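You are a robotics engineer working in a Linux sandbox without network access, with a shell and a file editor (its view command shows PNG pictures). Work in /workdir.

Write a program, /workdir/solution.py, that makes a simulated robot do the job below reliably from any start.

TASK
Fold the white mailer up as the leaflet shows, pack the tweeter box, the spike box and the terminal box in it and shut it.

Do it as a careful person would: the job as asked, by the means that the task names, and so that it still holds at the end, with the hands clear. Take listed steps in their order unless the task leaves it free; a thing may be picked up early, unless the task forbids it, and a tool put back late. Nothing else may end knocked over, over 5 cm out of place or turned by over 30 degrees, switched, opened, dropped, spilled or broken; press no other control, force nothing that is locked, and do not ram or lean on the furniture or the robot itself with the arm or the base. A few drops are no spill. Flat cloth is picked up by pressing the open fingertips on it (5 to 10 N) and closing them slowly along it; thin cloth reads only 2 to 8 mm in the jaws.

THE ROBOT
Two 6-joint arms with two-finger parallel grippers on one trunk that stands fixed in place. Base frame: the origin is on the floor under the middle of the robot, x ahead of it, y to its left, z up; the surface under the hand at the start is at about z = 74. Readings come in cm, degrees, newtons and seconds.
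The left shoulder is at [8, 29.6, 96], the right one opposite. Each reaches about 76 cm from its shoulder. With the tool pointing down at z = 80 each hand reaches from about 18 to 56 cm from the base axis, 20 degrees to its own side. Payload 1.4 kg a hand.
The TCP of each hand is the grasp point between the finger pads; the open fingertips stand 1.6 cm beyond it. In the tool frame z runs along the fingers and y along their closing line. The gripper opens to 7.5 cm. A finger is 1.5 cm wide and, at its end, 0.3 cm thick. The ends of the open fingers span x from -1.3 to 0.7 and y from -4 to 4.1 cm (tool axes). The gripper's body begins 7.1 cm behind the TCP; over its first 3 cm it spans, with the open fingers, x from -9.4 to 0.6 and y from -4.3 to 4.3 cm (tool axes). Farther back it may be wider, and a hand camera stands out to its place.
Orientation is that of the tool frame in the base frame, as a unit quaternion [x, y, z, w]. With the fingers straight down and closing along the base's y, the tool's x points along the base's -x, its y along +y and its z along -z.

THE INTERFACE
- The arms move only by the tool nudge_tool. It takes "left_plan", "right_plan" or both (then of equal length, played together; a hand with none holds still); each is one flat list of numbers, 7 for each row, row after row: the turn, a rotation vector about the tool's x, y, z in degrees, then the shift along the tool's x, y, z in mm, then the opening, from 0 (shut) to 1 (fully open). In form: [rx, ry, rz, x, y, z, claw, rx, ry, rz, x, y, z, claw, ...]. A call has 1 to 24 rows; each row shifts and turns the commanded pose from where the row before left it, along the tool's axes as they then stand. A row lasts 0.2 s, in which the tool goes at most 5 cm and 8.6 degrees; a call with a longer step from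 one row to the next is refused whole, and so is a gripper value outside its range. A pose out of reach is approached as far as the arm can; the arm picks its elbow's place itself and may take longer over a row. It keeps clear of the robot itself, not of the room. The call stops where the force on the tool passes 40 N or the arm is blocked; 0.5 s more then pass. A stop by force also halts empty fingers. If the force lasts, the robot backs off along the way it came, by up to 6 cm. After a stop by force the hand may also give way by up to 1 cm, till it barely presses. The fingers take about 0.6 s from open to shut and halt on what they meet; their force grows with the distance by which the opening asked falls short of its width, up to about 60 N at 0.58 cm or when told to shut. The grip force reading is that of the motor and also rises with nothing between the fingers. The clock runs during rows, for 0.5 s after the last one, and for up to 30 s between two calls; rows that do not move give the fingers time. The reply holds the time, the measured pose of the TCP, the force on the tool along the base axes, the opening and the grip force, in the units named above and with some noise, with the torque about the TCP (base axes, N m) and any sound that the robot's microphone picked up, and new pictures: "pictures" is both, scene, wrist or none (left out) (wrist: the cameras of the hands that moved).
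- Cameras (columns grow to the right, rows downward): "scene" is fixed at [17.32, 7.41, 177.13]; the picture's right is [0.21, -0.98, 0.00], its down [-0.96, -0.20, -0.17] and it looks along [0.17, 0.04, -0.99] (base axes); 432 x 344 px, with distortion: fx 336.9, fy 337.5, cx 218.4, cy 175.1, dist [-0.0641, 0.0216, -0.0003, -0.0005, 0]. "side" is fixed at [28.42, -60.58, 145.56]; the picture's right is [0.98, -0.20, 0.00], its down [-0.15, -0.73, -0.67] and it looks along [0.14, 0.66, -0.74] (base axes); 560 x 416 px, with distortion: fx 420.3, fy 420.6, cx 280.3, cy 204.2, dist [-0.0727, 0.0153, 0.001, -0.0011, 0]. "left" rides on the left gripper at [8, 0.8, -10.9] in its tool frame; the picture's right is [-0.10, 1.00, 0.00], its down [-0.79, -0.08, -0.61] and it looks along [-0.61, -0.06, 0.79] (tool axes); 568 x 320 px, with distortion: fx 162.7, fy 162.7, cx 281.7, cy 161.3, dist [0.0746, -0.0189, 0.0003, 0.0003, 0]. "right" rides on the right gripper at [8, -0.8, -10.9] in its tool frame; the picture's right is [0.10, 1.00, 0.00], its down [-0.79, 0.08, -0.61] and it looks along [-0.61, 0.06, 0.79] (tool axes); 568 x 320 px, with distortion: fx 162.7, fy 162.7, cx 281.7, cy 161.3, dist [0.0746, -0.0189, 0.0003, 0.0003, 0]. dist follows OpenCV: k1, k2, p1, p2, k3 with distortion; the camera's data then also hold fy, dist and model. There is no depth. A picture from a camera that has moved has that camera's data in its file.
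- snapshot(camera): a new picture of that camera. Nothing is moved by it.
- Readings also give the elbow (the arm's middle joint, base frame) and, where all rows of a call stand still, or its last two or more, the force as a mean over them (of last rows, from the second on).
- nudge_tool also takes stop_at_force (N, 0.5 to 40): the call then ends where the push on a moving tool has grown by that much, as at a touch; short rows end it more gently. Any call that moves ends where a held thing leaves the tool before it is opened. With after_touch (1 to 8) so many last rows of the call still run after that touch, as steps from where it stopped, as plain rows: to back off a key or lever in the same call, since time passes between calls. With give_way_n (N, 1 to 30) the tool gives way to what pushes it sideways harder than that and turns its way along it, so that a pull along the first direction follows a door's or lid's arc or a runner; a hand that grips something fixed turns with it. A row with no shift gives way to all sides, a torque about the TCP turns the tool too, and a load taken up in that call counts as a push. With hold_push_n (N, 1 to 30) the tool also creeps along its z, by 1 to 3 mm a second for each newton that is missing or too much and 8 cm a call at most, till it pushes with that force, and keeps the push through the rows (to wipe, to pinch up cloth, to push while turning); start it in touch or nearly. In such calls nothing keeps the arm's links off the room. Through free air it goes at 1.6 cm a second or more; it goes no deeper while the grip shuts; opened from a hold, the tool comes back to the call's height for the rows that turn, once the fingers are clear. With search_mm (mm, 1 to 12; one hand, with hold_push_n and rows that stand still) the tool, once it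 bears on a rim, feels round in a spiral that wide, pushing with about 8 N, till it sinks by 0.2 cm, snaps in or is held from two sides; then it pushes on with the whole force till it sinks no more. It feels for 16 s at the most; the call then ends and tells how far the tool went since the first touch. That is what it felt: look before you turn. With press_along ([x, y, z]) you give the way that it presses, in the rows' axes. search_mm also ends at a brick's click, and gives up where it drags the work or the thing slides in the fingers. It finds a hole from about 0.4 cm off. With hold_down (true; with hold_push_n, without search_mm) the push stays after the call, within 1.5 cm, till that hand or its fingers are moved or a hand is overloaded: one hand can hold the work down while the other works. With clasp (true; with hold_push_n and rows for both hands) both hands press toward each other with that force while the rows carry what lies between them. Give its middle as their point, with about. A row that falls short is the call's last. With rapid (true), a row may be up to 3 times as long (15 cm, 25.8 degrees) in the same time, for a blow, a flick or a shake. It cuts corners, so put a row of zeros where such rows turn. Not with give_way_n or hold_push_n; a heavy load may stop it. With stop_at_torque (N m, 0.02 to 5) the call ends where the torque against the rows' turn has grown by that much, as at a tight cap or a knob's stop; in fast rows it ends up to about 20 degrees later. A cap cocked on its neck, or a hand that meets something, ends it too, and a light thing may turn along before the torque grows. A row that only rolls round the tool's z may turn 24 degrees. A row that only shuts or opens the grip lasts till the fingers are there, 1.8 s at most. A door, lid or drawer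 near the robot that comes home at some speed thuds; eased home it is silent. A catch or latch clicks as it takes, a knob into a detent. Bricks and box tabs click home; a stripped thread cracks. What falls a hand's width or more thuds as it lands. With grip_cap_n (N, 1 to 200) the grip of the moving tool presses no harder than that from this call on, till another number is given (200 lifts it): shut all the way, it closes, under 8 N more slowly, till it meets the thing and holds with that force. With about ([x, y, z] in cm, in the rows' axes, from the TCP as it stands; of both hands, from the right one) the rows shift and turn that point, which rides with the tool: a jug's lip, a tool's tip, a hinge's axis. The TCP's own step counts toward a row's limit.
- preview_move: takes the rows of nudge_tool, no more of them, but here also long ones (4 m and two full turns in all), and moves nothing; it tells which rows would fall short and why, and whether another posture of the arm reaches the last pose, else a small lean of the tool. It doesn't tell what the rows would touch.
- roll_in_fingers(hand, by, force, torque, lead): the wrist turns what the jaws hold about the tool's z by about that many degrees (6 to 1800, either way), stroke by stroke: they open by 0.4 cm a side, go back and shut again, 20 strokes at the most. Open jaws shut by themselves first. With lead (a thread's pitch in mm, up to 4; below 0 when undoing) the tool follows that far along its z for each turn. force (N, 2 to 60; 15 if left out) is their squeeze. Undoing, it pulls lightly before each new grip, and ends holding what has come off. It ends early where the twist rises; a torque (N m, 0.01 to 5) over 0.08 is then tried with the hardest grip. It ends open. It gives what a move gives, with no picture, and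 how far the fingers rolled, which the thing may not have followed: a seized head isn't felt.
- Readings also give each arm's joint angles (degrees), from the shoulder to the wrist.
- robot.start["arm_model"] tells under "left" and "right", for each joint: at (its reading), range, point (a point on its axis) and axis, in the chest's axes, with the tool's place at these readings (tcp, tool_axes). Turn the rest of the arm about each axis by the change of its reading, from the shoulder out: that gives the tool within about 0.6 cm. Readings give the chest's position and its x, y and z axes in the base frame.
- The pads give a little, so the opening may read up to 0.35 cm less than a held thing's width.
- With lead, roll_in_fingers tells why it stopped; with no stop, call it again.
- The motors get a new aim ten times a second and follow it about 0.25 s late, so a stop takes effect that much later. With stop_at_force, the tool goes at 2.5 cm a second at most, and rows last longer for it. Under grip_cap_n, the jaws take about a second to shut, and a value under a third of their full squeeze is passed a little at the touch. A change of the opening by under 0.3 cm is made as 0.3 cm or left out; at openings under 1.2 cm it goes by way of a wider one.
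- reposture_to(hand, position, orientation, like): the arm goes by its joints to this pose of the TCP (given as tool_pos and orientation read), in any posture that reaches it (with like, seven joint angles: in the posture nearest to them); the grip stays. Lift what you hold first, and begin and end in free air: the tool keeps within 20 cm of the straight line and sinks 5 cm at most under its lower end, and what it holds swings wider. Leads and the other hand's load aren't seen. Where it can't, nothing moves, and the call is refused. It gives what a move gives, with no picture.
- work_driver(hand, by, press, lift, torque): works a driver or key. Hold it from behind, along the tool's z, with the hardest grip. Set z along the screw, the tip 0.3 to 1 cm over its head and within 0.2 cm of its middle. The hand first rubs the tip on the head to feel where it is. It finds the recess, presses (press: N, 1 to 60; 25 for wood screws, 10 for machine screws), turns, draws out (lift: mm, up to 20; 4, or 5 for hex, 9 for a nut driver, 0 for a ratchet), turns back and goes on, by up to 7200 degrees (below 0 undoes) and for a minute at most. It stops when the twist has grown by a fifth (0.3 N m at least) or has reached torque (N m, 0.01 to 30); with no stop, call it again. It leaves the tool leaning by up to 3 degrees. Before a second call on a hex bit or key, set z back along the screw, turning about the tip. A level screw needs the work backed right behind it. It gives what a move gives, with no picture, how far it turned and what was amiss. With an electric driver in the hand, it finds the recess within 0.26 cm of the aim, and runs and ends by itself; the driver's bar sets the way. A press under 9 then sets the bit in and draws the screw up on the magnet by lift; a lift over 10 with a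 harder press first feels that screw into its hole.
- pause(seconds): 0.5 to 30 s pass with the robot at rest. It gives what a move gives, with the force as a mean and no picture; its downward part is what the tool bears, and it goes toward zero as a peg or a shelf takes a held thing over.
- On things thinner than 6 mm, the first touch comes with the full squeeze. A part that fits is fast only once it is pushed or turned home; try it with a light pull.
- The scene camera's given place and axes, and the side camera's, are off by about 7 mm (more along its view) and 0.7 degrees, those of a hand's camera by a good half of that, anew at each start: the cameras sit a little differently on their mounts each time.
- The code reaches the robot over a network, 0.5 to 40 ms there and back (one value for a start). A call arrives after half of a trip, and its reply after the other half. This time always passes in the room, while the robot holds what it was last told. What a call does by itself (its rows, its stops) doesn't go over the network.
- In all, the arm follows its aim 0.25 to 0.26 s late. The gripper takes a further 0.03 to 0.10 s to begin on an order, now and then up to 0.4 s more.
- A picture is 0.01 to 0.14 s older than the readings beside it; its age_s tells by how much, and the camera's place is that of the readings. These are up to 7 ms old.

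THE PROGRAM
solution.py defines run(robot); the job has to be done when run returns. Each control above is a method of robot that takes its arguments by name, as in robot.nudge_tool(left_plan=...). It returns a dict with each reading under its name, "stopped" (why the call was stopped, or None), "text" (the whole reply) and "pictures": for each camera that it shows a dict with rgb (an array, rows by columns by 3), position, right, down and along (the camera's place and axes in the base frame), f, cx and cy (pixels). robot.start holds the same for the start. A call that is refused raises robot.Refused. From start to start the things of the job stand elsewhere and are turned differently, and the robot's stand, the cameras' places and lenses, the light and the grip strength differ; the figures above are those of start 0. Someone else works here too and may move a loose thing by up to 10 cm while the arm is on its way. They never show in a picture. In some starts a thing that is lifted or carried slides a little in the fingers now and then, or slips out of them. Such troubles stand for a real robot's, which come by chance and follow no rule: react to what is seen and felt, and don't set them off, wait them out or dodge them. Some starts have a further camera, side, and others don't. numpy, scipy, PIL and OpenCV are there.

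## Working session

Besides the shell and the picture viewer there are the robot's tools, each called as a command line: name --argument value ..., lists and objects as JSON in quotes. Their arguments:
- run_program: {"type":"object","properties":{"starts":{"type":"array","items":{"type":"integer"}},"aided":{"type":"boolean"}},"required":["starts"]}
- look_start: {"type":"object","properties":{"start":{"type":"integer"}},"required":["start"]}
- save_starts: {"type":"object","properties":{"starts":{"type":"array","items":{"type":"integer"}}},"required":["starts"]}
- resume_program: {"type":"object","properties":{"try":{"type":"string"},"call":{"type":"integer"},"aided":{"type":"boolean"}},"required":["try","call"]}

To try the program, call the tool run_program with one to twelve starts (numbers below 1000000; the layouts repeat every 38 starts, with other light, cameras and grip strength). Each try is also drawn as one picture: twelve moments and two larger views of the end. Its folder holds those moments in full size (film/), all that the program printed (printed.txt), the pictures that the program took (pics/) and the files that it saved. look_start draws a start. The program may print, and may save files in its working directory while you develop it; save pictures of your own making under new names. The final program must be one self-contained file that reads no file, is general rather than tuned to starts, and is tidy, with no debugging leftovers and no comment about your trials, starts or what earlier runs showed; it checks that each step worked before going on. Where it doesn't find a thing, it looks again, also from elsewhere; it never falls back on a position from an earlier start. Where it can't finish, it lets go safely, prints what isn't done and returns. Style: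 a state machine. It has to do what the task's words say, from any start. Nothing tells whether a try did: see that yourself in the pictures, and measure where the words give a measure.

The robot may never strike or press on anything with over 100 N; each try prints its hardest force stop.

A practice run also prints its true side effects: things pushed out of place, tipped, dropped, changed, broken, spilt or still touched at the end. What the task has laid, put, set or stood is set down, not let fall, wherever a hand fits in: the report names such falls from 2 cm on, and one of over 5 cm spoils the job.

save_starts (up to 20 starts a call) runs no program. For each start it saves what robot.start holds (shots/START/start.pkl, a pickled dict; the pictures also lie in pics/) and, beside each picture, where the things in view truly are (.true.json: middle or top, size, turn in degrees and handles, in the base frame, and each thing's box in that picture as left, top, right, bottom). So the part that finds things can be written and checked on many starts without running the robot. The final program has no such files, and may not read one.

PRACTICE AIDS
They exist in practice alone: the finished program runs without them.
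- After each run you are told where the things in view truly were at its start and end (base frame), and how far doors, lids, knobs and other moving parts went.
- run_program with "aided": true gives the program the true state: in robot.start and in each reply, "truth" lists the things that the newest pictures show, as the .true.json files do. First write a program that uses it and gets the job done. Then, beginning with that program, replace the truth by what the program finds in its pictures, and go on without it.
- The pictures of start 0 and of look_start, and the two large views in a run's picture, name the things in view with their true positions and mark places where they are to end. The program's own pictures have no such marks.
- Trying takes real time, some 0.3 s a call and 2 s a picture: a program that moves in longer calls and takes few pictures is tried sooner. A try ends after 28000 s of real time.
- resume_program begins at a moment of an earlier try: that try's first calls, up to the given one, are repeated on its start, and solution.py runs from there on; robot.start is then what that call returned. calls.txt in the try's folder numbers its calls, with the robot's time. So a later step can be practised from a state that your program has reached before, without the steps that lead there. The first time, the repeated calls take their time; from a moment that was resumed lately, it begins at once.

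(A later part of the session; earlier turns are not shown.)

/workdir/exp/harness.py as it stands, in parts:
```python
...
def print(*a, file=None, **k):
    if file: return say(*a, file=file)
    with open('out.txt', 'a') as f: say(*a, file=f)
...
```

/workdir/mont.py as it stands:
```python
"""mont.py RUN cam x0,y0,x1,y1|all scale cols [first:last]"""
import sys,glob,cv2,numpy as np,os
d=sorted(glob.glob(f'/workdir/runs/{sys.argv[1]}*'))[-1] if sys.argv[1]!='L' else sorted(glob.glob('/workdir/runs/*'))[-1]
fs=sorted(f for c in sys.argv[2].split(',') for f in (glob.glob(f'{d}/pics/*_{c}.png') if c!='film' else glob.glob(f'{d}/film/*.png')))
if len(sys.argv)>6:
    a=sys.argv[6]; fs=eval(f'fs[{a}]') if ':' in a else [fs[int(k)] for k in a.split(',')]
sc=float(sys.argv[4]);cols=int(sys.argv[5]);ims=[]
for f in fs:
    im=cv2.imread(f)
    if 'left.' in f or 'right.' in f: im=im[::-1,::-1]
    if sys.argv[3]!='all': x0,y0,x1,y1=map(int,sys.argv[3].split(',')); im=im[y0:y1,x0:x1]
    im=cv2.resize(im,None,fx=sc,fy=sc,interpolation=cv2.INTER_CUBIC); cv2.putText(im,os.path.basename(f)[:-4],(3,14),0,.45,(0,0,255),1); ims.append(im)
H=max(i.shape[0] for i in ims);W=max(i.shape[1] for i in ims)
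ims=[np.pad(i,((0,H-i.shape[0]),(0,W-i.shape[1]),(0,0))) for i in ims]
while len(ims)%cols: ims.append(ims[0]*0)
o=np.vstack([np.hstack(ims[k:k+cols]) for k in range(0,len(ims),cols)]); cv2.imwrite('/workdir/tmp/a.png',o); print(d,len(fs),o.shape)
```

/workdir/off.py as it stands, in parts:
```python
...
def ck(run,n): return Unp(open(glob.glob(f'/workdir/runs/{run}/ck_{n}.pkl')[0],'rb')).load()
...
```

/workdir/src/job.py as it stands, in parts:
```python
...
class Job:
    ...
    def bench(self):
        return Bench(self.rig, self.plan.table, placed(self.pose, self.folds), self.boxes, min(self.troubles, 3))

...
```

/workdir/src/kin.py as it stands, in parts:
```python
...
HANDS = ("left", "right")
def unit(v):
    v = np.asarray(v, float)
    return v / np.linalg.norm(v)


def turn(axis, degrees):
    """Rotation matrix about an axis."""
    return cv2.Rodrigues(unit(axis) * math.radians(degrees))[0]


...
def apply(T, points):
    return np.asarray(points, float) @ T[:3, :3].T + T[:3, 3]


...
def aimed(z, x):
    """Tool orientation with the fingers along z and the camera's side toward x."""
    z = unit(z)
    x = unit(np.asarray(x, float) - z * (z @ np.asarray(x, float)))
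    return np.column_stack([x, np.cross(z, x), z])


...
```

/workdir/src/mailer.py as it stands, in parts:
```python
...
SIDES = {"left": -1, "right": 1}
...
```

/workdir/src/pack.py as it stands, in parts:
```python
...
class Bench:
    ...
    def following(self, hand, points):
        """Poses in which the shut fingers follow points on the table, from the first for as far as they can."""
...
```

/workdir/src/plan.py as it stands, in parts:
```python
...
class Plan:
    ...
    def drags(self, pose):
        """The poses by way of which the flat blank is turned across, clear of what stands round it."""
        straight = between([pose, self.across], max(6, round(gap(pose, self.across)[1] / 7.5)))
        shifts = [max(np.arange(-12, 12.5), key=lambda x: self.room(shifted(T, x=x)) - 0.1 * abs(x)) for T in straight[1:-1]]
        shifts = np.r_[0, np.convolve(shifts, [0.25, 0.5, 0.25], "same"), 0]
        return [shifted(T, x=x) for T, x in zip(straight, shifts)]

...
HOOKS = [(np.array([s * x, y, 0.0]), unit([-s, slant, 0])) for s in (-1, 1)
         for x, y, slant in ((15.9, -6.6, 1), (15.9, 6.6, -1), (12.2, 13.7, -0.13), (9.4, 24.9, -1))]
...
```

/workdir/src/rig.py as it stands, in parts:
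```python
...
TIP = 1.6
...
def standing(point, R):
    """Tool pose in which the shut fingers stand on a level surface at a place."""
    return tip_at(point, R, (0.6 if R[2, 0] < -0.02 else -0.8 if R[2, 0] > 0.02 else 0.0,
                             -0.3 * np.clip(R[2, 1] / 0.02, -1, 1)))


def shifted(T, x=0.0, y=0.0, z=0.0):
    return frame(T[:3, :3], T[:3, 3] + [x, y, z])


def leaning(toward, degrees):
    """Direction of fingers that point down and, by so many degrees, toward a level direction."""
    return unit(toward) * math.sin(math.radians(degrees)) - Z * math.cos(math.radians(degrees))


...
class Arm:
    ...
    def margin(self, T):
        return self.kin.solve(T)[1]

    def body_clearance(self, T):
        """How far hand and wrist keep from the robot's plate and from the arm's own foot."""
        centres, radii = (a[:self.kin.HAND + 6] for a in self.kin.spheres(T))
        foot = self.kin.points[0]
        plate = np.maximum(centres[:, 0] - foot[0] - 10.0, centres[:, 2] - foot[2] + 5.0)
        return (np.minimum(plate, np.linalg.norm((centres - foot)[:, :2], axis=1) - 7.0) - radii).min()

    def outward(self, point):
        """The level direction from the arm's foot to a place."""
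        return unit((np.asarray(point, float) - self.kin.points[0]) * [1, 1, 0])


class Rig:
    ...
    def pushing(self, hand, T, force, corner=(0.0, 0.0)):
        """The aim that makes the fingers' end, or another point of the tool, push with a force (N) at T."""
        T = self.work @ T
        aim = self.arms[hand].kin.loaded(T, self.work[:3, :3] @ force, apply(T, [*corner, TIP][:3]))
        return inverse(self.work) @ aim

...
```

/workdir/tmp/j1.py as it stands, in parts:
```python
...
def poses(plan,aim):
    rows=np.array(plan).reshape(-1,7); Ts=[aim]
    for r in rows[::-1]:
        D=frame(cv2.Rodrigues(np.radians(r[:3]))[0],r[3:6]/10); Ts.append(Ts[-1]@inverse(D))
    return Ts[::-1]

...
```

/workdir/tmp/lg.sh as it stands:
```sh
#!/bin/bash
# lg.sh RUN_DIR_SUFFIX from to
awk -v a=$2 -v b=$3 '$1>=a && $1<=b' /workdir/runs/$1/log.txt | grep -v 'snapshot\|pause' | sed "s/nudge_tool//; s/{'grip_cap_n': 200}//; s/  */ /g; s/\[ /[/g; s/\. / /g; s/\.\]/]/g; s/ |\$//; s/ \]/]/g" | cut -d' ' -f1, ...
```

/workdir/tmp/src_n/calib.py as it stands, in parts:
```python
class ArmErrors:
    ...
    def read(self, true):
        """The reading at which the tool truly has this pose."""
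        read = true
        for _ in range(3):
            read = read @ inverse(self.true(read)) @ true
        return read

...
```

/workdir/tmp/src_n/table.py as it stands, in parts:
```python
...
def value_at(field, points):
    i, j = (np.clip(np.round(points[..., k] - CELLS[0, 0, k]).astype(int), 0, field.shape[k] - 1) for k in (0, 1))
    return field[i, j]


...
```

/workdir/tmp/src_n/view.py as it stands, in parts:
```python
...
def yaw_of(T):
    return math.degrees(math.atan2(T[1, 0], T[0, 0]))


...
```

```bash
cd /workdir && tmp/lg.sh 093_start5 276 400 | cut -c1-110; python3 mont.py 093 right all 0.6 4 0:16
```

```text
277 l [-5.2 -0.7 4.6] z [20 0] aim [-4.9 -0.5 4.5] F [-0 1 2] g 0.0 | RfE=-39 front=90
280 l [-5.1 -0.7 1.3] z [20 0] aim [-4.9 -0.5 1.3] F [0 -0 0] g 0.0 | RfE=-39 front=90
283 l [-5.2 -0.9 0.2] z [19 -1] aim [-7.5 -5.1 -4.6] F [-4 0 25] g 0.0 | RfE=-39 front=90
286 r [26.3 -5.5 16.1] z [-7 6] aim [26.3 -5.4 16.2] F [-1 1 0] g 0.0 | RfE=-39 front=90
289 r [24.2 -6.7 13.3] z [-14 3] aim [24.1 -6.5 13.4] F [-0 2 -0] g 0.0 | RfE=-39 front=90
292 r [22.1 -7.9 10.7] z [-22 1] aim [22.1 -7.8 10.8] F [-1 1 0] g 0.0 | RfE=-39 front=90
295 r [20.3 -9.5 8] z [-30 -0] aim [20.3 -9.3 8.1] F [-1 -0 1] g 0.0 | RfE=-39 front=90
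298 r [18.7 -11.2 5.4] z [-38 -0] aim [18.7 -10.9 5.5] F [-0 0 0] g 0.0 | RfE=-39 front=90
301 r [18.1 -11.9 4.6] z [-42 0] aim [18.1 -11.6 4.8] F [-2 -1 0] g 0.0 | RfE=-39 front=90
304 r [14.1 -11.8 2.7] z [-42 -0] aim [14 -11.6 2.9] F [1 0 0] g 0.0 | RfE=-39 front=90
307 r [12.7 -11.8 2.1] z [-42 0] aim [12.6 -11.6 2.3] F [0 -1 2] g 0.0 | RfE=-39 front=90
310 r [13.1 -8.9 2] z [-41 1] aim [13 -8.2 2.2] F [1 -3 -0] g 0.0 | RfE=-26 front=97
313 r [14.2 -6.7 2.2] z [-41 1] aim [14.2 -6.3 2.4] F [-0 -1 0] g 0.0 | RfE=-5 front=97
316 r [14.1 -6.1 2.3] z [-42 0] aim [13.9 -4.9 2.7] F [2 -2 1] g 2.2 | RfE=18 front=97
319 r [11.8 -5.4 2.1] z [-42 -0] aim [11.3 -4.7 2.7] F [2 -1 0] g 4.7 | RfE=59 front=93 M(0.0 0.5 3)
322 r [9.3 -5.4 2.1] z [-44 0] aim [8.8 -5.7 2.5] F [1 1 1] g 5.1 | RfE=116 front=84 M(0.0 0.5 3)
325 r [8.1 -5.1 2] z [-44 0] aim [7.7 -5.3 2.3] F [1 1 0] g 3.1 | RfE=144 front=81 M(0.0 0.5 3)
328 r [7.7 -5.1 2] z [-44 1] aim [7.5 -5.4 2.3] F [2 2 -1] g 1.4 | RfE=160 front=81 M(0.0 0.5 3)
332 r [9.1 -4.3 2.2] z [-45 1] aim [9 -4.5 2.3] F [-0 0 0] g 2.6 | RfE=126 front=82 M(0.0 0.5 3)
335 r [10.8 -4.2 2.3] z [-43 0] aim [10.7 -4.2 2.3] F [0 -0 -0] g 3.7 | RfE=90 front=82 M(0.0 0.5 3)
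338 r [14.7 -5.1 3.2] z [-43 -0] aim [14.5 -4.8 3.3] F [0 0 -1] g 4.8 | RfE=90 front=82 M(0.0 0.5 3)
341 r [18 -4.8 4.3] z [-43 0] aim [18 -4.8 4.3] F [-1 0 -1] g 4.8 | RfE=90 front=82 M(0.0 0.5 3)
/workdir/runs/093_start5 16 (768, 1364, 3)
```

View /workdir/tmp/a.png

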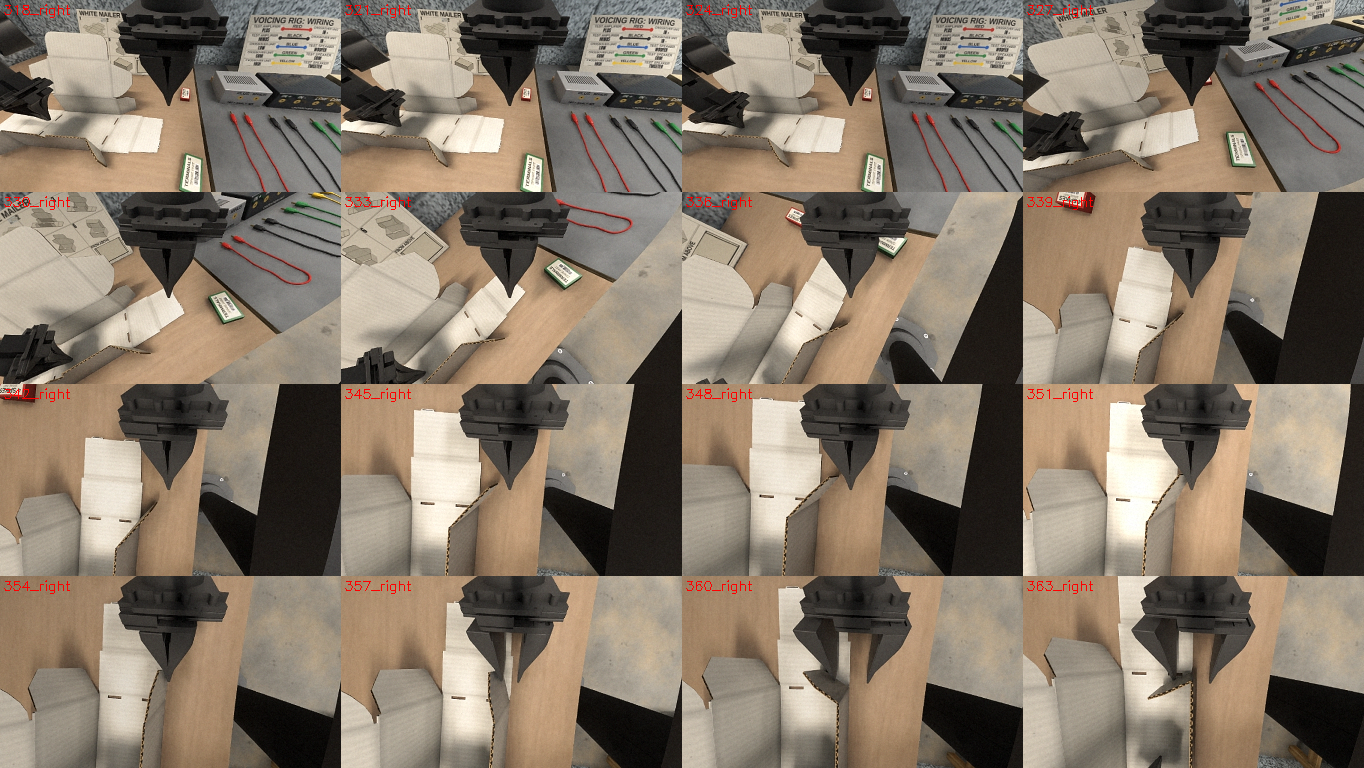

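```bash
cd /workdir && tmp/lg.sh 091_start5 163 199; echo; tmp/lg.sh 091_start2 169 200; echo;  tmp/lg.sh 091_start3 239 270; echo; tmp/lg.sh 091_start23 189 203
```

```text
164 l [-2.7 3.8 4.6] z [7 -37] aim [-2.4 3.6 4.5] F [-0 -0 0] g 0.0 | 
165 l [-2.6 3.7 1.4] z [7 -37] aim [-2.4 3.6 1.3] F [0 1 2] g 0.0 | 
166 l [-3.2 4 -0.4] z [6 -36] aim [-9.2 9.9 -8.1] F [0 3 27] g 0.0 | 
167 r [-3 -10.6 4.4] z [0 7] aim [-3 -10.6 4.5] F [0 0 1] g 7.5 | 
168 r [-3 -10.7 1.4] z [0 7] aim [-3 -10.6 1.5] F [0 1 1] g 7.5 | 
169 r [-1.6 -2 2.6] z [3 21] aim [-1.6 -2 2.3] F [-1 -1 0] g 7.5 | 
170 r [-0.7 0.4 4.2] z [4 -1] aim [-0.6 1 3.6] F [-1 -3 2] g 7.5 | 
171 r [-0.9 -1.4 5.5] z [4 -2] aim [-0.7 -1.3 5.6] F [3 2 -1] g 7.5 | 
172 l [-3.3 3.9 3.7] z [5 -37] aim [-3.2 4 3.7] F [-1 -0 -0] g 0.0 | 
173 l [-6.1 32.9 19.4] z [10 -0] aim [-6.3 32.8 19.4] F [-1 1 -1] g 0.0 | r [-4.6 -25.3 19.7] z [10 0] aim [-4.6 -25.2 19.4] F [1 0 0] g 0.0 | 
182 l [-2.6 3.8 4.5] z [7 -37] aim [-2.4 3.6 4.5] F [-1 -0 2] g 0.0 | 
183 l [-2.6 3.8 1.4] z [7 -37] aim [-2.4 3.6 1.3] F [0 0 1] g 0.0 | 
184 l [-3 4 -0.4] z [6 -36] aim [-9.2 9.7 -8.1] F [1 5 26] g 0.0 | 
185 r [-3 -10.7 4.6] z [0 7] aim [-3 -10.6 4.5] F [1 0 1] g 7.5 | 
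186 r [-3.1 -10.7 1.5] z [0 7] aim [-3 -10.6 1.5] F [-0 -0 0] g 7.5 | 
187 r [-3 -9 0.6] z [0 7] aim [-1.6 -2 2.3] F [-2 -15 1] g 7.5 | 
188 r [-3 -7.2 3.9] z [1 -16] aim [-1.3 0.6 2.9] F [-0 -14 7] g 7.5 | 
189 r [-3.1 -8.9 5.1] z [1 -16] aim [-3 -8.8 5.3] F [1 2 -1] g 7.5 | 
190 l [-3.1 4 3.6] z [6 -37] aim [-3 4 3.6] F [0 0 -1] g 0.0 | 
191 l [-6.3 33 19.4] z [10 0] aim [-6.3 32.8 19.4] F [1 -1 0] g 0.0 | r [-4.8 -25.1 19.3] z [10 0] aim [-4.6 -25.2 19.4] F [1 0 0] g 0.0 | 

170 l [-2.4 3.6 4.5] z [7 -37] aim [-2.4 3.6 4.5] F [0 -0 1] g 0.0 | 
171 l [-2.5 3.6 1.3] z [7 -37] aim [-2.4 3.6 1.3] F [-1 0 1] g 0.0 | 
172 l [-3.2 3.8 -0.4] z [6 -36] aim [-8.5 10.5 -7] F [-1 4 26] g 0.0 | 
173 r [-3.1 -10.5 4.5] z [0 7] aim [-3 -10.6 4.5] F [1 -1 1] g 7.5 | 
174 r [-3 -10.6 1.5] z [0 7] aim [-3 -10.6 1.5] F [0 -0 1] g 7.5 | 
175 r [-1.2 -2.3 2.6] z [3 21] aim [-1.4 -2.2 2.4] F [-2 -0 -0] g 7.5 | 
176 r [-0.3 0.5 4.2] z [4 -1] aim [-0.3 1 3.8] F [-1 -4 2] g 7.5 | 
177 r [-0.3 -1.2 5.6] z [4 -1] aim [-0.3 -1.1 5.6] F [1 0 -1] g 7.5 | 
178 l [-3.1 3.9 3.6] z [6 -37] aim [-3.2 3.8 3.6] F [-1 -1 -2] g 0.0 | 
179 l [-1 32 19.3] z [10 -0] aim [-1 32 19.4] F [0 -1 -0] g 0.0 | r [-2.1 -26.2 19.3] z [10 -0] aim [-2.2 -26 19.4] F [1 0 -1] g 0.0 | 
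188 l [-2.5 3.7 4.5] z [7 -37] aim [-2.4 3.6 4.5] F [0 -1 2] g 0.0 | 
189 l [-2.5 3.7 1.3] z [7 -37] aim [-2.4 3.6 1.3] F [-1 1 1] g 0.0 | 
190 l [-3.3 3.8 -0.3] z [6 -36] aim [-8.5 10.4 -6.9] F [1 4 26] g 0.0 | 
191 r [-2.9 -10.6 4.5] z [-0 7] aim [-3 -10.6 4.5] F [1 0 0] g 7.5 | 
192 r [-3 -10.6 1.5] z [0 7] aim [-3 -10.6 1.5] F [0 0 0] g 7.5 | 
193 r [-2.9 -9 0.6] z [0 8] aim [-1.4 -2.2 2.3] F [-2 -15 1] g 7.5 | 
194 r [-2.9 -7.1 3.9] z [0 -16] aim [-0.9 0.6 3] F [-3 -13 5] g 7.5 | 
195 r [-3 -8.9 5.2] z [0 -16] aim [-2.9 -8.8 5.3] F [1 0 -0] g 7.5 | 
196 l [-3.2 3.9 3.7] z [5 -37] aim [-3.3 3.8 3.7] F [-1 0 -1] g 0.0 | 
197 l [-1 31.9 19.3] z [10 0] aim [-1 31.9 19.4] F [1 0 -0] g 0.0 | r [-2.2 -26.3 19.4] z [10 -0] aim [-2.2 -26.1 19.4] F [0 -0 -0] g 0.0 | 

240 l [-2.4 3.4 4.7] z [7 -37] aim [-2.4 3.6 4.5] F [-1 -0 2] g 0.0 | 
241 l [-2.6 3.5 1.4] z [7 -37] aim [-2.4 3.6 1.3] F [-0 0 1] g 0.0 | 
242 l [-3.2 3.8 -0.4] z [6 -36] aim [-9 10.1 -7.8] F [1 3 24] g 0.0 | 
243 r [-2.8 -10.4 4.7] z [1 7] aim [-3 -10.6 4.5] F [-1 0 1] g 7.5 | 
244 r [-3 -10.5 1.5] z [0 7] aim [-3 -10.6 1.5] F [-1 -1 1] g 7.5 | 
245 r [-1.7 -2 2.5] z [3 21] aim [-1.7 -2.1 2.3] F [-1 -1 0] g 7.5 | 
246 r [-0.9 0.5 4.1] z [4 -1] aim [-0.7 1 3.6] F [0 -3 2] g 7.5 | 
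247 r [-1.2 -1.4 5.4] z [4 -2] aim [-0.9 -1.2 5.5] F [-0 1 -0] g 7.5 | 
248 l [-3.3 3.9 3.6] z [5 -37] aim [-3.2 3.8 3.6] F [1 -1 -1] g 0.0 | 
249 l [-5.1 31.9 19.5] z [10 -0] aim [-5.1 31.8 19.4] F [1 -0 0] g 0.0 | r [-5.1 -26.2 19.3] z [10 -0] aim [-5.1 -26.2 19.4] F [2 0 -0] g 0.0 | 
258 l [-2.4 3.6 4.8] z [7 -37] aim [-2.4 3.6 4.5] F [0 0 0] g 0.0 | 
259 l [-2.4 3.6 1.4] z [7 -37] aim [-2.4 3.6 1.3] F [-1 0 1] g 0.0 | 
260 l [-3.1 3.8 -0.4] z [6 -36] aim [-9.1 10 -7.8] F [2 4 25] g 0.0 | 
261 r [-3 -10.5 4.5] z [0 7] aim [-3 -10.6 4.5] F [0 0 2] g 7.5 | 
262 r [-3.1 -10.5 1.3] z [0 7] aim [-3 -10.6 1.5] F [1 1 1] g 7.5 | 
263 r [-3.1 -10.8 1.6] z [-0 7] aim [-2.9 -10.7 1.7] F [-0 0 -0] g 7.5 | 
264 r [-2.6 -8.8 0.6] z [0 8] aim [-1.5 -1.9 2.3] F [1 -14 1] g 7.5 | 
265 r [-2.6 -6.7 4] z [1 -16] aim [-1 0.8 2.8] F [-2 -12 7] g 7.5 | 
266 r [-3 -8.4 5.2] z [1 -17] aim [-2.6 -8.4 5.4] F [2 2 -1] g 7.5 | 
267 l [-3 4 3.6] z [6 -37] aim [-3.1 3.8 3.6] F [2 -0 -1] g 0.0 | 
268 l [-5 31.8 19.5] z [10 -1] aim [-5.1 31.8 19.4] F [0 -1 -1] g 0.0 | r [-5.2 -26 19.3] z [10 -0] aim [-5.1 -26.2 19.4] F [1 1 1] g 0.0 | 

190 l [-2.2 3.6 4.4] z [7 -37] aim [-2.4 3.6 4.5] F [-1 1 1] g 0.0 | 
191 l [-2.4 3.6 1.3] z [7 -37] aim [-2.4 3.6 1.3] F [0 -0 0] g 0.0 | 
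192 l [-3.1 3.9 -0.4] z [6 -36] aim [-9.6 10.5 -8.4] F [1 4 26] g 0.0 | 
193 r [-2.8 -10.5 4.8] z [0 7] aim [-3 -10.6 4.5] F [0 0 1] g 7.5 | 
194 r [-3.1 -10.6 1.7] z [-0 7] aim [-3 -10.6 1.5] F [-1 -1 -0] g 7.5 | 
195 r [-3.1 -10.7 1.4] z [-1 7] aim [-2.9 -10.7 1.3] F [-1 0 1] g 7.5 | 
196 r [-2.6 -9 0.6] z [0 7] aim [-2 -2.1 2] F [-2 -15 2] g 7.5 | 
197 r [-2.5 -6.9 4.1] z [0 -17] aim [-1.3 0.5 2.7] F [-2 -12 6] g 7.5 | 
198 r [-2.6 -8.6 5.3] z [-0 -17] aim [-2.5 -8.6 5.5] F [3 1 -0] g 7.5 | 
199 l [-3.1 4 3.4] z [5 -37] aim [-3.2 3.9 3.6] F [1 -0 -2] g 0.0 | 
200 l [-5.8 33.2 19.5] z [11 -0] aim [-6.2 33.2 19.4] F [-0 -0 -1] g 0.0 | r [-7.5 -24.9 19.5] z [10 -0] aim [-7.7 -24.8 19.4] F [1 1 0] g 0.0 | 
```

```bash
cd /workdir && tmp/lg.sh 091_start1 97 112 | cut -c1-200; echo; tmp/lg.sh 091_start33 138 192| cut -c1-200; echo;  tmp/lg.sh 091_start4 175 186| cut -c1-200; echo;  tmp/lg.sh 091_start5 132 156| cut -c1-200
```

```text
98 l [62.5 11.8 78.3] z [34 -10] aim [62.3 11.8 77.9] F [1 -0 1] g 0.0 | r [27.9 -21.1 77.6] z [-5 -2] aim [27.8 -21 77.6] F [0 -0 0] g 0.0 | 
99 l [60.1 10.2 74] z [32 -9] aim [54.7 6.6 70.2] F [4 6 6] g 0.0 | r [29.2 -18.9 73.9] z [-3 -3] aim [34.8 -14.1 74] F [-6 -6 8] g 0.0 | 
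100 l [50.4 19.9 74] z [15 -3] aim [47.4 19.4 71.8] F [3 0 6] g 0.0 | r [39.4 -18.1 73.9] z [1 2] aim [45.5 -15 73.9] F [-8 -4 12] g 0.0 | 
101 l [37.6 22.7 74] z [5 -1] aim [35.4 21.4 73] F [2 3 4] g 0.0 | r [46 -15.9 73.8] z [5 -2] aim [52.4 -8.9 72.8] F [-12 -10 17] g 0.0 | 
102 l [32.5 21.4 73.9] z [2 -1] aim [30.6 20.5 73.2] F [2 2 5] g 0.0 | r [46.8 -15.4 73.8] z [7 -5] aim [53.6 -6 72.2] F [-14 -12 22] g 0.0 | 
103 l [31.1 21.7 74.1] z [4 -3] aim [28 21.8 73.2] F [-0 1 2] g 0.0 | r [46.4 -15.8 74.6] z [-1 -12] aim [56.6 -3 72.2] F [1 0 0] g 0.0 | 
104 l [29.5 22.1 74] z [1 -2] aim [28 21.8 73.2] F [-0 -0 -0] g 0.0 | r [58.2 -6.3 74.2] z [24 9] aim [56.6 -3 72.2] F [0 0 0] g 0.0 | 
105 r [58 -6.6 85.5] z [23 9] aim [58.2 -6.3 86.2] F [-2 -1 -1] g 0.0 | 
106 l [29.4 22.1 85.9] z [1 -2] aim [29.5 22 86] F [1 -1 -1] g 0.0 | 
107 l [35.5 28.9 93.6] z [10 -1] aim [35.3 29 93.4] F [-1 -0 -0] g 0.0 | r [35.6 -29.2 93.8] z [11 1] aim [35.3 -29 93.4] F [2 1 1] g 0.0 | 
108 reposture_to {'hand': 'left', 'position': [36.16372876974433, 29.08194743359531, 95.18391189291206], 'like': [1.6, 4.0, 0.0, 105.4, 56.9, 89.5, 2.9], 'orientation': [-0.014612396420015088, 0.99323
109 reposture_to {'hand': 'right', 'position': [35.1575154488872, -29.294381399738402, 95.05941736942766], 'like': [-0.1, 6.3, 0.0, 103.5, 60.8, 89.2, 3.7], 'orientation': [0.039447241920743406, 0.996

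139 l [69.4 6.9 78.1] z [44 -14] aim [69.4 7.1 77.9] F [1 0 0] g 0.0 | r [24.8 -6.3 77.4] z [1 2] aim [24.9 -6.3 77.5] F [-0 -1 1] g 0.0 | 
140 l [66.5 5.7 74.6] z [42 -14] aim [59.8 4.7 68] F [0 -1 -1] g 0.0 | r [26 -6.6 74.1] z [-2 0] aim [31.7 -2.5 74.3] F [0 0 0] g 0.0 | 
141 l [66.3 5.2 74.7] z [42 -15] aim [59.8 4.7 68] F [0 -1 0] g 0.0 | r [27 -6.3 74.1] z [1 0] aim [31.7 -2.5 74.3] F [-0 0 -0] g 0.0 | 
142 l [66 5.4 85.3] z [39 -15] aim [66.3 5.2 86.7] F [-1 1 -1] g 0.0 | 
143 r [27.7 -6.1 86] z [3 2] aim [27.4 -6 86.1] F [1 1 -0] g 0.0 | 
144 l [35.6 28.9 94.2] z [11 -1] aim [35.3 29 93.4] F [2 -0 0] g 0.0 | r [35.6 -28.8 93.9] z [11 0] aim [35.3 -29 93.4] F [-0 -0 -1] g 0.0 | 
145 reposture_to {'hand': 'left', 'position': [35.44001697310477, 29.507631240191593, 95.04632618971219], 'like': [1.0, 7.6, 0.0, 100.8, 62.7, 90.9, 3.6], 'orientation': [-0.02540849355379901, 0.99724
146 reposture_to {'hand': 'right', 'position': [36.4924299872867, -29.026294406572166, 95.7794877918598], 'like': [1.4, 3.9, 0.0, 104.6, 56.9, 87.7, -1.9], 'orientation': [-0.02531747568314781, 0.9915
155 l [69.3 7.2 78.1] z [44 -14] aim [69.4 7.2 77.9] F [2 -1 -1] g 0.0 | r [24.8 -6.6 77.7] z [1 2] aim [25 -6.7 77.5] F [0 -1 0] g 0.0 | 
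156 l [66.6 5.9 74.6] z [42 -14] aim [59.8 4.8 68] F [0 0 -0] g 0.0 | r [26.7 -6.5 74.1] z [-1 1] aim [31.9 -2.7 74.3] F [-1 -0 0] g 0.0 | 
157 l [66.6 5.6 74.7] z [43 -14] aim [59.8 4.8 68] F [0 0 -1] g 0.0 | r [27.4 -6.4 74.1] z [1 1] aim [31.9 -2.7 74.3] F [0 1 -1] g 0.0 | 
158 l [66.2 5.7 85.2] z [40 -14] aim [66.6 5.6 86.7] F [0 -0 1] g 0.0 | 
159 r [28.3 -6 86] z [3 2] aim [27.8 -6 86.1] F [0 1 -1] g 0.0 | 
160 l [35.4 28.9 94] z [11 -1] aim [35.3 29 93.4] F [2 0 0] g 0.0 | r [35.5 -28.7 93.9] z [11 1] aim [35.3 -29 93.4] F [3 -0 0] g 0.0 | 
161 reposture_to {'hand': 'left', 'position': [35.43999633256604, 29.50763067990238, 95.04632369228027], 'like': [1.0, 7.1, 0.0, 101.9, 62.1, 90.8, 3.6], 'orientation': [-0.02540849299665643, 0.997242
162 reposture_to {'hand': 'right', 'position': [36.491378795744566, -28.98006381161897, 95.78093856491779], 'like': [1.3, 3.6, 0.0, 105.0, 56.6, 87.3, -1.5], 'orientation': [-0.025492616923531632, 0.9
182 l [69.3 7.1 78.1] z [44 -14] aim [69.4 7.3 77.9] F [-0 1 0] g 0.0 | r [25.1 -6.8 77.5] z [1 2] aim [25.2 -6.9 77.5] F [-1 -2 1] g 0.0 | 
183 l [66 5.8 74.1] z [40 -14] aim [59.9 4.8 68] F [6 2 6] g 0.0 | r [27.2 -6.8 74] z [-0 0] aim [32.1 -2.8 74.3] F [-7 -4 8] g 0.0 | 
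184 l [58.3 19.9 74.1] z [27 -5] aim [53.3 19.6 70.7] F [4 1 4] g 0.0 | r [37.8 -13.4 74] z [5 3] aim [41.3 -11.5 74.1] F [-5 -2 7] g 0.0 | 
185 l [42.8 25.9 74.1] z [9 2] aim [40.3 23.1 72.7] F [1 0 0] g 0.0 | r [47.9 -14.3 74.1] z [10 3] aim [51.9 -9.8 73.3] F [1 0 3] g 0.0 | 
186 l [32 20.6 74] z [1 -2] aim [30.7 20.4 73.2] F [1 1 3] g 0.0 | r [55.7 -6 74.4] z [25 15] aim [53.6 -6 72.2] F [1 -1 4] g 0.0 | 
187 l [31.6 20.4 74] z [1 -3] aim [30.5 20.1 73.3] F [2 2 4] g 0.0 | r [55.5 -6 74.4] z [27 17] aim [52.5 -7.2 72.2] F [3 -1 2] g 0.0 | 
188 l [30.8 21.2 81.1] z [0 -3] aim [31 21.2 81] F [-0 -0 -1] g 0.0 | r [56 -6.4 81.2] z [27 17] aim [56.1 -6.8 81.4] F [-0 -0 -1] g 0.0 | 
189 l [35.4 29.1 93.7] z [11 -1] aim [35.3 29 93.4] F [1 0 -1] g 0.0 | r [35.8 -29.3 93.8] z [11 1] aim [35.3 -29 93.4] F [2 -0 1] g 0.0 | 
190 reposture_to {'hand': 'left', 'position': [35.754025911186346, 29.67531209721053, 95.32676871788014], 'like': [0.7, 7.6, 0.0, 101.9, 62.0, 90.8, 3.1], 'orientation': [-0.02585573049115577, 0.99674
191 reposture_to {'hand': 'right', 'position': [36.18734727853882, -29.158570180424007, 95.46829995472383], 'like': [0.0, 4.3, 0.0, 104.7, 56.3, 86.8, -3.3], 'orientation': [-0.024758833619344275, 0.9

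176 l [50.3 39.6 78] z [14 3] aim [50.2 39.4 77.7] F [0 -0 0] g 0.0 | r [29.4 -2 77.6] z [5 6] aim [29.4 -2 77.6] F [-1 -1 1] g 0.0 | 
177 l [48.5 36.2 73.9] z [12 3] aim [45.4 32.6 71.8] F [2 6 5] g 0.0 | r [29.5 -1.3 74.1] z [4 2] aim [32.4 5.6 74.5] F [-4 -9 9] g 0.0 | 
178 l [46.5 35.2 74.2] z [13 2] aim [36.7 30.2 72.7] F [-1 -1 0] g 0.0 | r [31.1 -2.6 74.1] z [-1 5] aim [43.8 -4.5 73.4] F [-0 -1 2] g 0.0 | 
179 l [36.1 27.6 74.2] z [4 -4] aim [33.8 27 73] F [4 3 8] g 0.0 | r [48.3 -4.6 74.5] z [16 14] aim [47.9 -6.1 73.1] F [-1 -1 3] g 0.0 | 
180 l [28.8 19.8 74.2] z [-5 -1] aim [27.8 19.6 73.2] F [1 2 5] g 0.0 | r [51.5 -5.8 74.4] z [20 14] aim [50 -8.2 72.1] F [-1 2 5] g 0.0 | 
181 l [28.8 19.8 74.2] z [-5 -2] aim [27.4 19.8 73.2] F [3 1 6] g 0.0 | r [51.4 -5.8 74.5] z [22 16] aim [48.6 -8.9 72.1] F [2 3 4] g 0.0 | 
182 l [28 20.5 81.6] z [-5 -2] aim [28.1 20.6 81.2] F [0 -1 -1] g 0.0 | r [52.3 -6.2 81.3] z [23 17] aim [52.1 -6.6 81.5] F [0 -0 -1] g 0.0 | 
183 l [35.4 28.9 93.5] z [10 -1] aim [35.3 29 93.4] F [1 -0 -1] g 0.0 | r [35.4 -28.6 94.1] z [11 1] aim [35.3 -29 93.4] F [2 2 1] g 0.0 | 
184 reposture_to {'hand': 'left', 'position': [35.877551482601866, 29.008563642952222, 95.56004924684602], 'like': [1.6, 6.8, 0.0, 102.7, 60.8, 89.9, 4.8], 'orientation': [-0.03061559773760648, 0.9955
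185 reposture_to {'hand': 'right', 'position': [35.69691501967392, -29.599627083156854, 95.37196890000226], 'like': [2.9, 3.4, 0.0, 105.0, 58.2, 92.1, -0.4], 'orientation': [-0.02404884255475125, 0.99

133 l [56.7 19 78.1] z [24 -5] aim [56.6 19 77.8] F [-1 0 1] g 0.0 | r [37.9 -11.3 77.6] z [7 4] aim [38 -11.4 77.6] F [0 -0 1] g 0.0 | 
134 l [53.6 18 74.1] z [20 -5] aim [47.9 16.7 71] F [4 4 5] g 0.0 | r [37 -8.5 74] z [6 3] aim [37.9 -4.4 73.7] F [-2 -6 7] g 0.0 | 
135 l [43.1 19.3 74.3] z [10 -4] aim [39.4 18.8 72.6] F [3 2 6] g 0.0 | r [48.7 -8.2 74.1] z [16 9] aim [48.4 -6.9 73.2] F [-3 -3 6] g 0.0 | 
136 l [32.9 11.8 74.3] z [6 -4] aim [31.2 11.1 73.4] F [3 1 4] g 0.0 | r [55.6 -1.2 74.3] z [27 16] aim [53 -0.6 71.1] F [-0 -3 6] g 0.0 | 
137 l [27.9 3.4 74.3] z [6 -7] aim [27.2 2.7 73.8] F [-0 1 2] g 0.0 | r [55.5 2.7 74.2] z [29 18] aim [51.5 3 69.9] F [-1 -4 8] g 0.0 | 
138 l [27.7 4 74.4] z [7 -10] aim [26.7 4.9 73.8] F [2 -2 -0] g 0.0 | r [55.4 2.8 74.3] z [31 19] aim [50.8 3 69.9] F [3 -2 7] g 0.0 | 
139 l [27 4.6 81.4] z [7 -10] aim [26.8 4.3 81.4] F [-0 -1 -1] g 0.0 | r [56.5 2.6 80.7] z [30 18] aim [56.4 2.9 81.3] F [-1 -1 -1] g 0.0 | 
140 l [35.3 29.3 93.6] z [10 0] aim [35.3 29 93.4] F [1 -0 -0] g 0.0 | r [35.4 -29 93.4] z [10 -0] aim [35.3 -29 93.4] F [2 0 0] g 0.0 | 
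149 l [39.4 29.1 77.7] z [5 0] aim [39.3 29 77.6] F [0 0 2] g 0.0 | r [51.7 -15.4 77.8] z [18 5] aim [51.6 -15.5 77.7] F [-1 0 0] g 0.0 | 
150 l [39.8 25.5 74] z [4 -0] aim [42 22.3 73.4] F [-4 6 4] g 0.0 | r [49.8 -12.5 74.1] z [16 5] aim [47.9 -8.8 72.4] F [-0 -8 6] g 0.0 | 
151 l [32.3 21.3 74] z [1 -1] aim [31.1 20.5 73.2] F [1 2 4] g 0.0 | r [55.5 -7.2 74.4] z [25 13] aim [53.9 -6.5 72.4] F [-0 -2 4] g 0.0 | 
152 l [32 21.2 74] z [1 -1] aim [30.6 20.4 73.2] F [2 2 4] g 0.0 | r [55.5 -7 74.4] z [25 13] aim [54 -6.3 72.3] F [-1 -2 4] g 0.0 | 
153 l [31.2 20.6 74] z [1 -1] aim [30 20 73.3] F [2 1 4] g 0.0 | r [55.5 -7 74.5] z [27 14] aim [53.3 -6.7 72.3] F [2 1 4] g 0.0 | 
154 l [30.6 21.8 81] z [1 -1] aim [30.6 21.4 81] F [0 0 0] g 0.0 | r [56.1 -8.1 81.1] z [26 13] aim [56.2 -7.8 81.5] F [-1 -0 -1] g 0.0 | 
155 l [35.1 29.1 93.5] z [10 0] aim [35.3 29 93.4] F [0 -0 0] g 0.0 | r [35.1 -29.1 93.5] z [10 -0] aim [35.3 -29 93.4] F [2 -1 1] g 0.0 | 
```

```bash
cd /workdir && grep -l "blocked" runs/*/out.txt runs/*/printed.txt 2>/dev/null | head -40; grep -h "blocked" runs/*/out.txt runs/*/printed.txt | cut -c1-200 | sort | uniq -c | sort -rn | head -30
```

```text
runs/084_start21/out.txt
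runs/084_start30/out.txt
runs/084_start6/out.txt
runs/084_start9/out.txt
runs/088_start21/out.txt
runs/091_start1/out.txt
runs/091_start33/out.txt
runs/092_start7/printed.txt
      2 turn blank: stopped in row 3 (left hand): the arm was blocked (hand on something outside)
      1 bend tuck: stopped in row 3 (right hand): the arm was blocked
      1   >>508 stopped in row 24 (right hand): the arm was blocked; the commanded pose is now the measured one
      1   >>507 stopped in row 24 (right hand): the arm was blocked (hand on something outside); the commanded pose is now the measured one
      1   >>506 stopped in row 9 (right hand): the arm was blocked; the commanded pose is now the measured one
      1   >>506 stopped in row 22 (right hand): the arm was blocked (hand on something outside); the commanded pose is now the measured one
      1   >>505 stopped in row 21 (right hand): the arm was blocked (hand on something outside); the commanded pose is now the measured one
      1   >>504 stopped in row 13 (right hand): the arm was blocked (hand on something outside); the commanded pose is now the measured one
      1   >>460 stopped in row 24 (right hand): the arm was blocked (hand on something outside); the commanded pose is now the measured one
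      1   >>459 stopped in row 24 (right hand): the arm was blocked (hand on something outside); the commanded pose is now the measured one
      1   >>458 stopped in row 24 (right hand): the arm was blocked (hand on something outside); the commanded pose is now the measured one
      1   >>457 stopped in row 23 (right hand): the arm was blocked (hand on something outside); the commanded pose is now the measured one
      1   >>456 stopped in row 3 (right hand): the arm was blocked (hand on the other arm); the commanded pose is now the measured one
      1   >>435 stopped in row 15 (left hand): the arm was blocked (hand on something outside); the commanded pose is now the measured one
      1   >>425 stopped in row 24 (right hand): the arm was blocked (hand on something outside); the commanded pose is now the measured one
      1   >>424 stopped in row 3 (right hand): the arm was blocked (hand on something outside); the commanded pose is now the measured one
      1   >>291 stopped in row 5 (right hand): the arm was blocked (hand on something outside); the commanded pose is now the measured one
      1   >>192 row 1 (left): the arm was blocked (hand on something outside)
      1   >>159 stopped in row 6 (right hand): the arm was blocked (hand on something outside); the commanded pose is now the measured one
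      1   >>157 row 3 (left): the arm was blocked (hand on something outside)
      1   >>156 row 17 (left): the arm was blocked (hand on something outside)
      1   >>141 row 3 (left): the arm was blocked (hand on something outside)
      1   >>140 row 17 (left): the arm was blocked (hand on something outside)
      1   >>103 row 5 (right): the arm was blocked (hand on something outside)
```

```bash
cd /workdir && cat > tmp/c1.py <<'P'
exec(open('/workdir/off.py').read())
job=ck('091_start1',97); rig=job.rig; rig.work=np.eye(4)
def C(hand,T):
    p=apply(T,[0,0,TIP]); return np.array([apply(rig.pushing(hand,T,f*0.1),[0,0,TIP])-p for f in np.eye(3)]).T*10
arm=rig.arms['right']
for r in (22,30,38,44,50,56,62):
    p=arm.kin.points[0]*[1,1,0]+r*unit([1,.3,0])+74*Z; out=arm.outward(p); side=np.cross(Z,out); row=''
    for lean in (-30,-15,0,15,30,45):
        for roll in (45,-45):
            T=standing(p,aimed(leaning(out,lean),turn(Z,roll*SIDES['right'])@-out))
            if arm.margin(T)<3: row+='        -       '; continue
            c=C('right',T); row+=' %.2f %5.2f %5.2f'%(c[2,2],c[2]@out/c[2,2],c[2]@side/c[2,2])
        row+='|'
    print(r,row)
P
python3 tmp/c1.py
```

```text
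22  0.28 -0.85 -0.18 0.28 -0.85  0.18| 0.15 -0.85 -0.33 0.15 -0.85  0.33| 0.08  0.58 -0.46 0.08  0.58  0.46| 0.11  2.23 -0.18 0.11  2.23  0.18| 0.19  1.96  0.05 0.19  1.96 -0.05|        -               -       |
30  0.33 -0.58 -0.14 0.33 -0.58  0.14| 0.20 -0.41 -0.22 0.20 -0.41  0.22| 0.15  0.61 -0.26 0.15  0.61  0.26| 0.17  1.61 -0.14 0.17  1.61  0.14| 0.26  1.60 -0.01 0.26  1.60  0.01| 0.37  1.21  0.05 0.37  1.21 -0.05|
38         -               -       | 0.28 -0.17 -0.16 0.28 -0.17  0.16| 0.23  0.54 -0.17 0.23  0.54  0.17| 0.26  1.21 -0.10 0.26  1.21  0.10| 0.35  1.31 -0.03 0.35  1.31  0.03| 0.48  1.07  0.02 0.48  1.07 -0.02|
44         -               -       |        -               -       | 0.30  0.48 -0.13 0.30  0.48  0.13| 0.34  1.00 -0.09 0.34  1.00  0.09| 0.44  1.12 -0.03 0.44  1.12  0.03| 0.58  0.97  0.00 0.58  0.97 -0.00|
50         -               -       |        -               -       |        -               -       | 0.43  0.82 -0.07 0.43  0.82  0.07| 0.53  0.97 -0.03 0.53  0.97  0.03| 0.68  0.87 -0.00 0.68  0.87  0.00|
56         -               -       |        -               -       |        -               -       |        -               -       | 0.64  0.83 -0.03 0.64  0.83  0.03| 0.79  0.78 -0.01 0.79  0.78  0.01|
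62         -               -       |        -               -       |        -               -       |        -               -       |        -               -       | 0.92  0.69 -0.01 0.92  0.69  0.01|
```

```bash
cd /workdir && cat >> tmp/c1.py <<'P'
print()
for r in (13,16,19,22,26,30,34,38,42,46,50,54,58,62,66,70):
    p=arm.kin.points[0]*[1,1,0]+r*unit([1,.3,0])+74*Z; out=arm.outward(p); o=[]
    for lean in range(-45,70,1):
        T=standing(p,aimed(leaning(out,lean),turn(Z,45)@-out))
        if arm.margin(T)>7 and arm.margin(shifted(T,z=8))>0 and arm.body_clearance(T)>.6:
            c=C('right',T); o.append((lean,round(c[2]@out/c[2,2],2)))
    print(r,o[:1],o[-1:],min(o,key=lambda t:abs(t[1])) if o else '')
P
python3 tmp/c1.py | tail -16
```

```text
13 [(-45, np.float64(-0.79))] [(-22, np.float64(-1.44))] (-45, np.float64(-0.79))
16 [(-45, np.float64(-0.73))] [(-10, np.float64(-1.21))] (-45, np.float64(-0.73))
19 [(-45, np.float64(-0.66))] [(8, np.float64(1.98))] (-3, np.float64(-0.09))
22 [(-45, np.float64(-0.6))] [(26, np.float64(2.11))] (-4, np.float64(-0.04))
26 [(-41, np.float64(-0.58))] [(37, np.float64(1.55))] (-5, np.float64(0.04))
30 [(-34, np.float64(-0.56))] [(48, np.float64(1.11))] (-7, np.float64(0.01))
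34 [(-28, np.float64(-0.47))] [(52, np.float64(0.97))] (-9, np.float64(-0.01))
38 [(-21, np.float64(-0.31))] [(59, np.float64(0.77))] (-10, np.float64(0.01))
42 [(-14, np.float64(-0.08))] [(63, np.float64(0.67))] (-12, np.float64(-0.02))
46 [(-6, np.float64(0.21))] [(67, np.float64(0.58))] (-6, np.float64(0.21))
50 [(6, np.float64(0.58))] [(69, np.float64(0.54))] (69, np.float64(0.54))
54 [(15, np.float64(0.72))] [(69, np.float64(0.52))] (69, np.float64(0.52))
58 [(24, np.float64(0.75))] [(69, np.float64(0.5))] (69, np.float64(0.5))
62 [(33, np.float64(0.71))] [(69, np.float64(0.47))] (69, np.float64(0.47))
66 [(42, np.float64(0.64))] [(69, np.float64(0.45))] (69, np.float64(0.45))
70 [(54, np.float64(0.53))] [(69, np.float64(0.42))] (69, np.float64(0.42))
```

```bash
cd /workdir && cat > tmp/c2.py <<'P'
exec(open('/workdir/off.py').read())
job=ck('091_start1',117); rig=job.rig; rig.work=np.eye(4); b=job.bench(); poses=job.plan.drags(job.pose)
print([ (T[:2,3].round(1),round(yaw_of(T))) for T in poses])
for hand in HANDS:
    for k,(seat,way_in) in enumerate(HOOKS):
        pts=[apply(poses[0], seat - 3.2 * way_in)] + [apply(T, seat) for T in poses]
        print(hand,k,seat[:2],len(b.following(hand,pts)),value_at(b.table.inside,np.array(pts)),value_at(b.table.room,np.array(pts)).round())
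P
python3 tmp/c2.py
```

```text
[(array([41.8, -1.3]), 6), (array([41.5, -1.6]), 5), (array([41.2, -1.9]), 4), (array([40.9, -2.2]), 3), (array([40.6, -2.4]), 2), (array([40.3, -2.7]), 1), (array([40., -3.]), 0)]
left 0 [-15.9  -6.6] 0 [-1.5  0.5 -0.5 -0.5 -1.5 -1.5 -1.5 -2.5] [19. 20. 19. 19. 18. 18. 18. 17.]
left 1 [-15.9   6.6] 0 [-3.5 -1.5 -1.5 -1.5 -1.5 -2.5 -2.5 -2.5] [15. 17. 17. 17. 17. 16. 16. 16.]
left 2 [-12.2  13.7] 1 [-1.5  1.5  1.5  1.5  1.5  1.5  1.5  1.5] [18. 21. 21. 21. 21. 21. 21. 21.]
left 3 [-9.4 24.9] 1 [0.5 3.5 3.5 3.5 3.5 3.5 3.5 4.5] [27. 28. 28. 28. 28. 28. 28. 29.]
left 4 [15.9 -6.6] 8 [34.5 31.5 31.5 31.5 30.5 30.5 29.5 29.5] [17. 20. 20. 20. 21. 21. 22. 22.]
left 5 [15.9  6.6] 8 [32.5 30.5 30.5 30.5 29.5 29.5 29.5 29.5] [18. 21. 20. 20. 22. 22. 22. 22.]
left 6 [12.2 13.7] 8 [29.5 25.5 25.5 25.5 25.5 25.5 25.5 25.5] [22. 26. 26. 26. 26. 26. 26. 26.]
left 7 [ 9.4 24.9] 8 [23.5 21.5 22.5 22.5 22.5 22.5 22.5 22.5] [28. 30. 30. 30. 30. 30. 30. 30.]
right 0 [-15.9  -6.6] 1 [-1.5  0.5 -0.5 -0.5 -1.5 -1.5 -1.5 -2.5] [19. 20. 19. 19. 18. 18. 18. 17.]
right 1 [-15.9   6.6] 0 [-3.5 -1.5 -1.5 -1.5 -1.5 -2.5 -2.5 -2.5] [15. 17. 17. 17. 17. 16. 16. 16.]
right 2 [-12.2  13.7] 1 [-1.5  1.5  1.5  1.5  1.5  1.5  1.5  1.5] [18. 21. 21. 21. 21. 21. 21. 21.]
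right 3 [-9.4 24.9] 1 [0.5 3.5 3.5 3.5 3.5 3.5 3.5 4.5] [27. 28. 28. 28. 28. 28. 28. 29.]
right 4 [15.9 -6.6] 8 [34.5 31.5 31.5 31.5 30.5 30.5 29.5 29.5] [17. 20. 20. 20. 21. 21. 22. 22.]
right 5 [15.9  6.6] 8 [32.5 30.5 30.5 30.5 29.5 29.5 29.5 29.5] [18. 21. 20. 20. 22. 22. 22. 22.]
right 6 [12.2 13.7] 8 [29.5 25.5 25.5 25.5 25.5 25.5 25.5 25.5] [22. 26. 26. 26. 26. 26. 26. 26.]
right 7 [ 9.4 24.9] 0 [23.5 21.5 22.5 22.5 22.5 22.5 22.5 22.5] [28. 30. 30. 30. 30. 30. 30. 30.]
```

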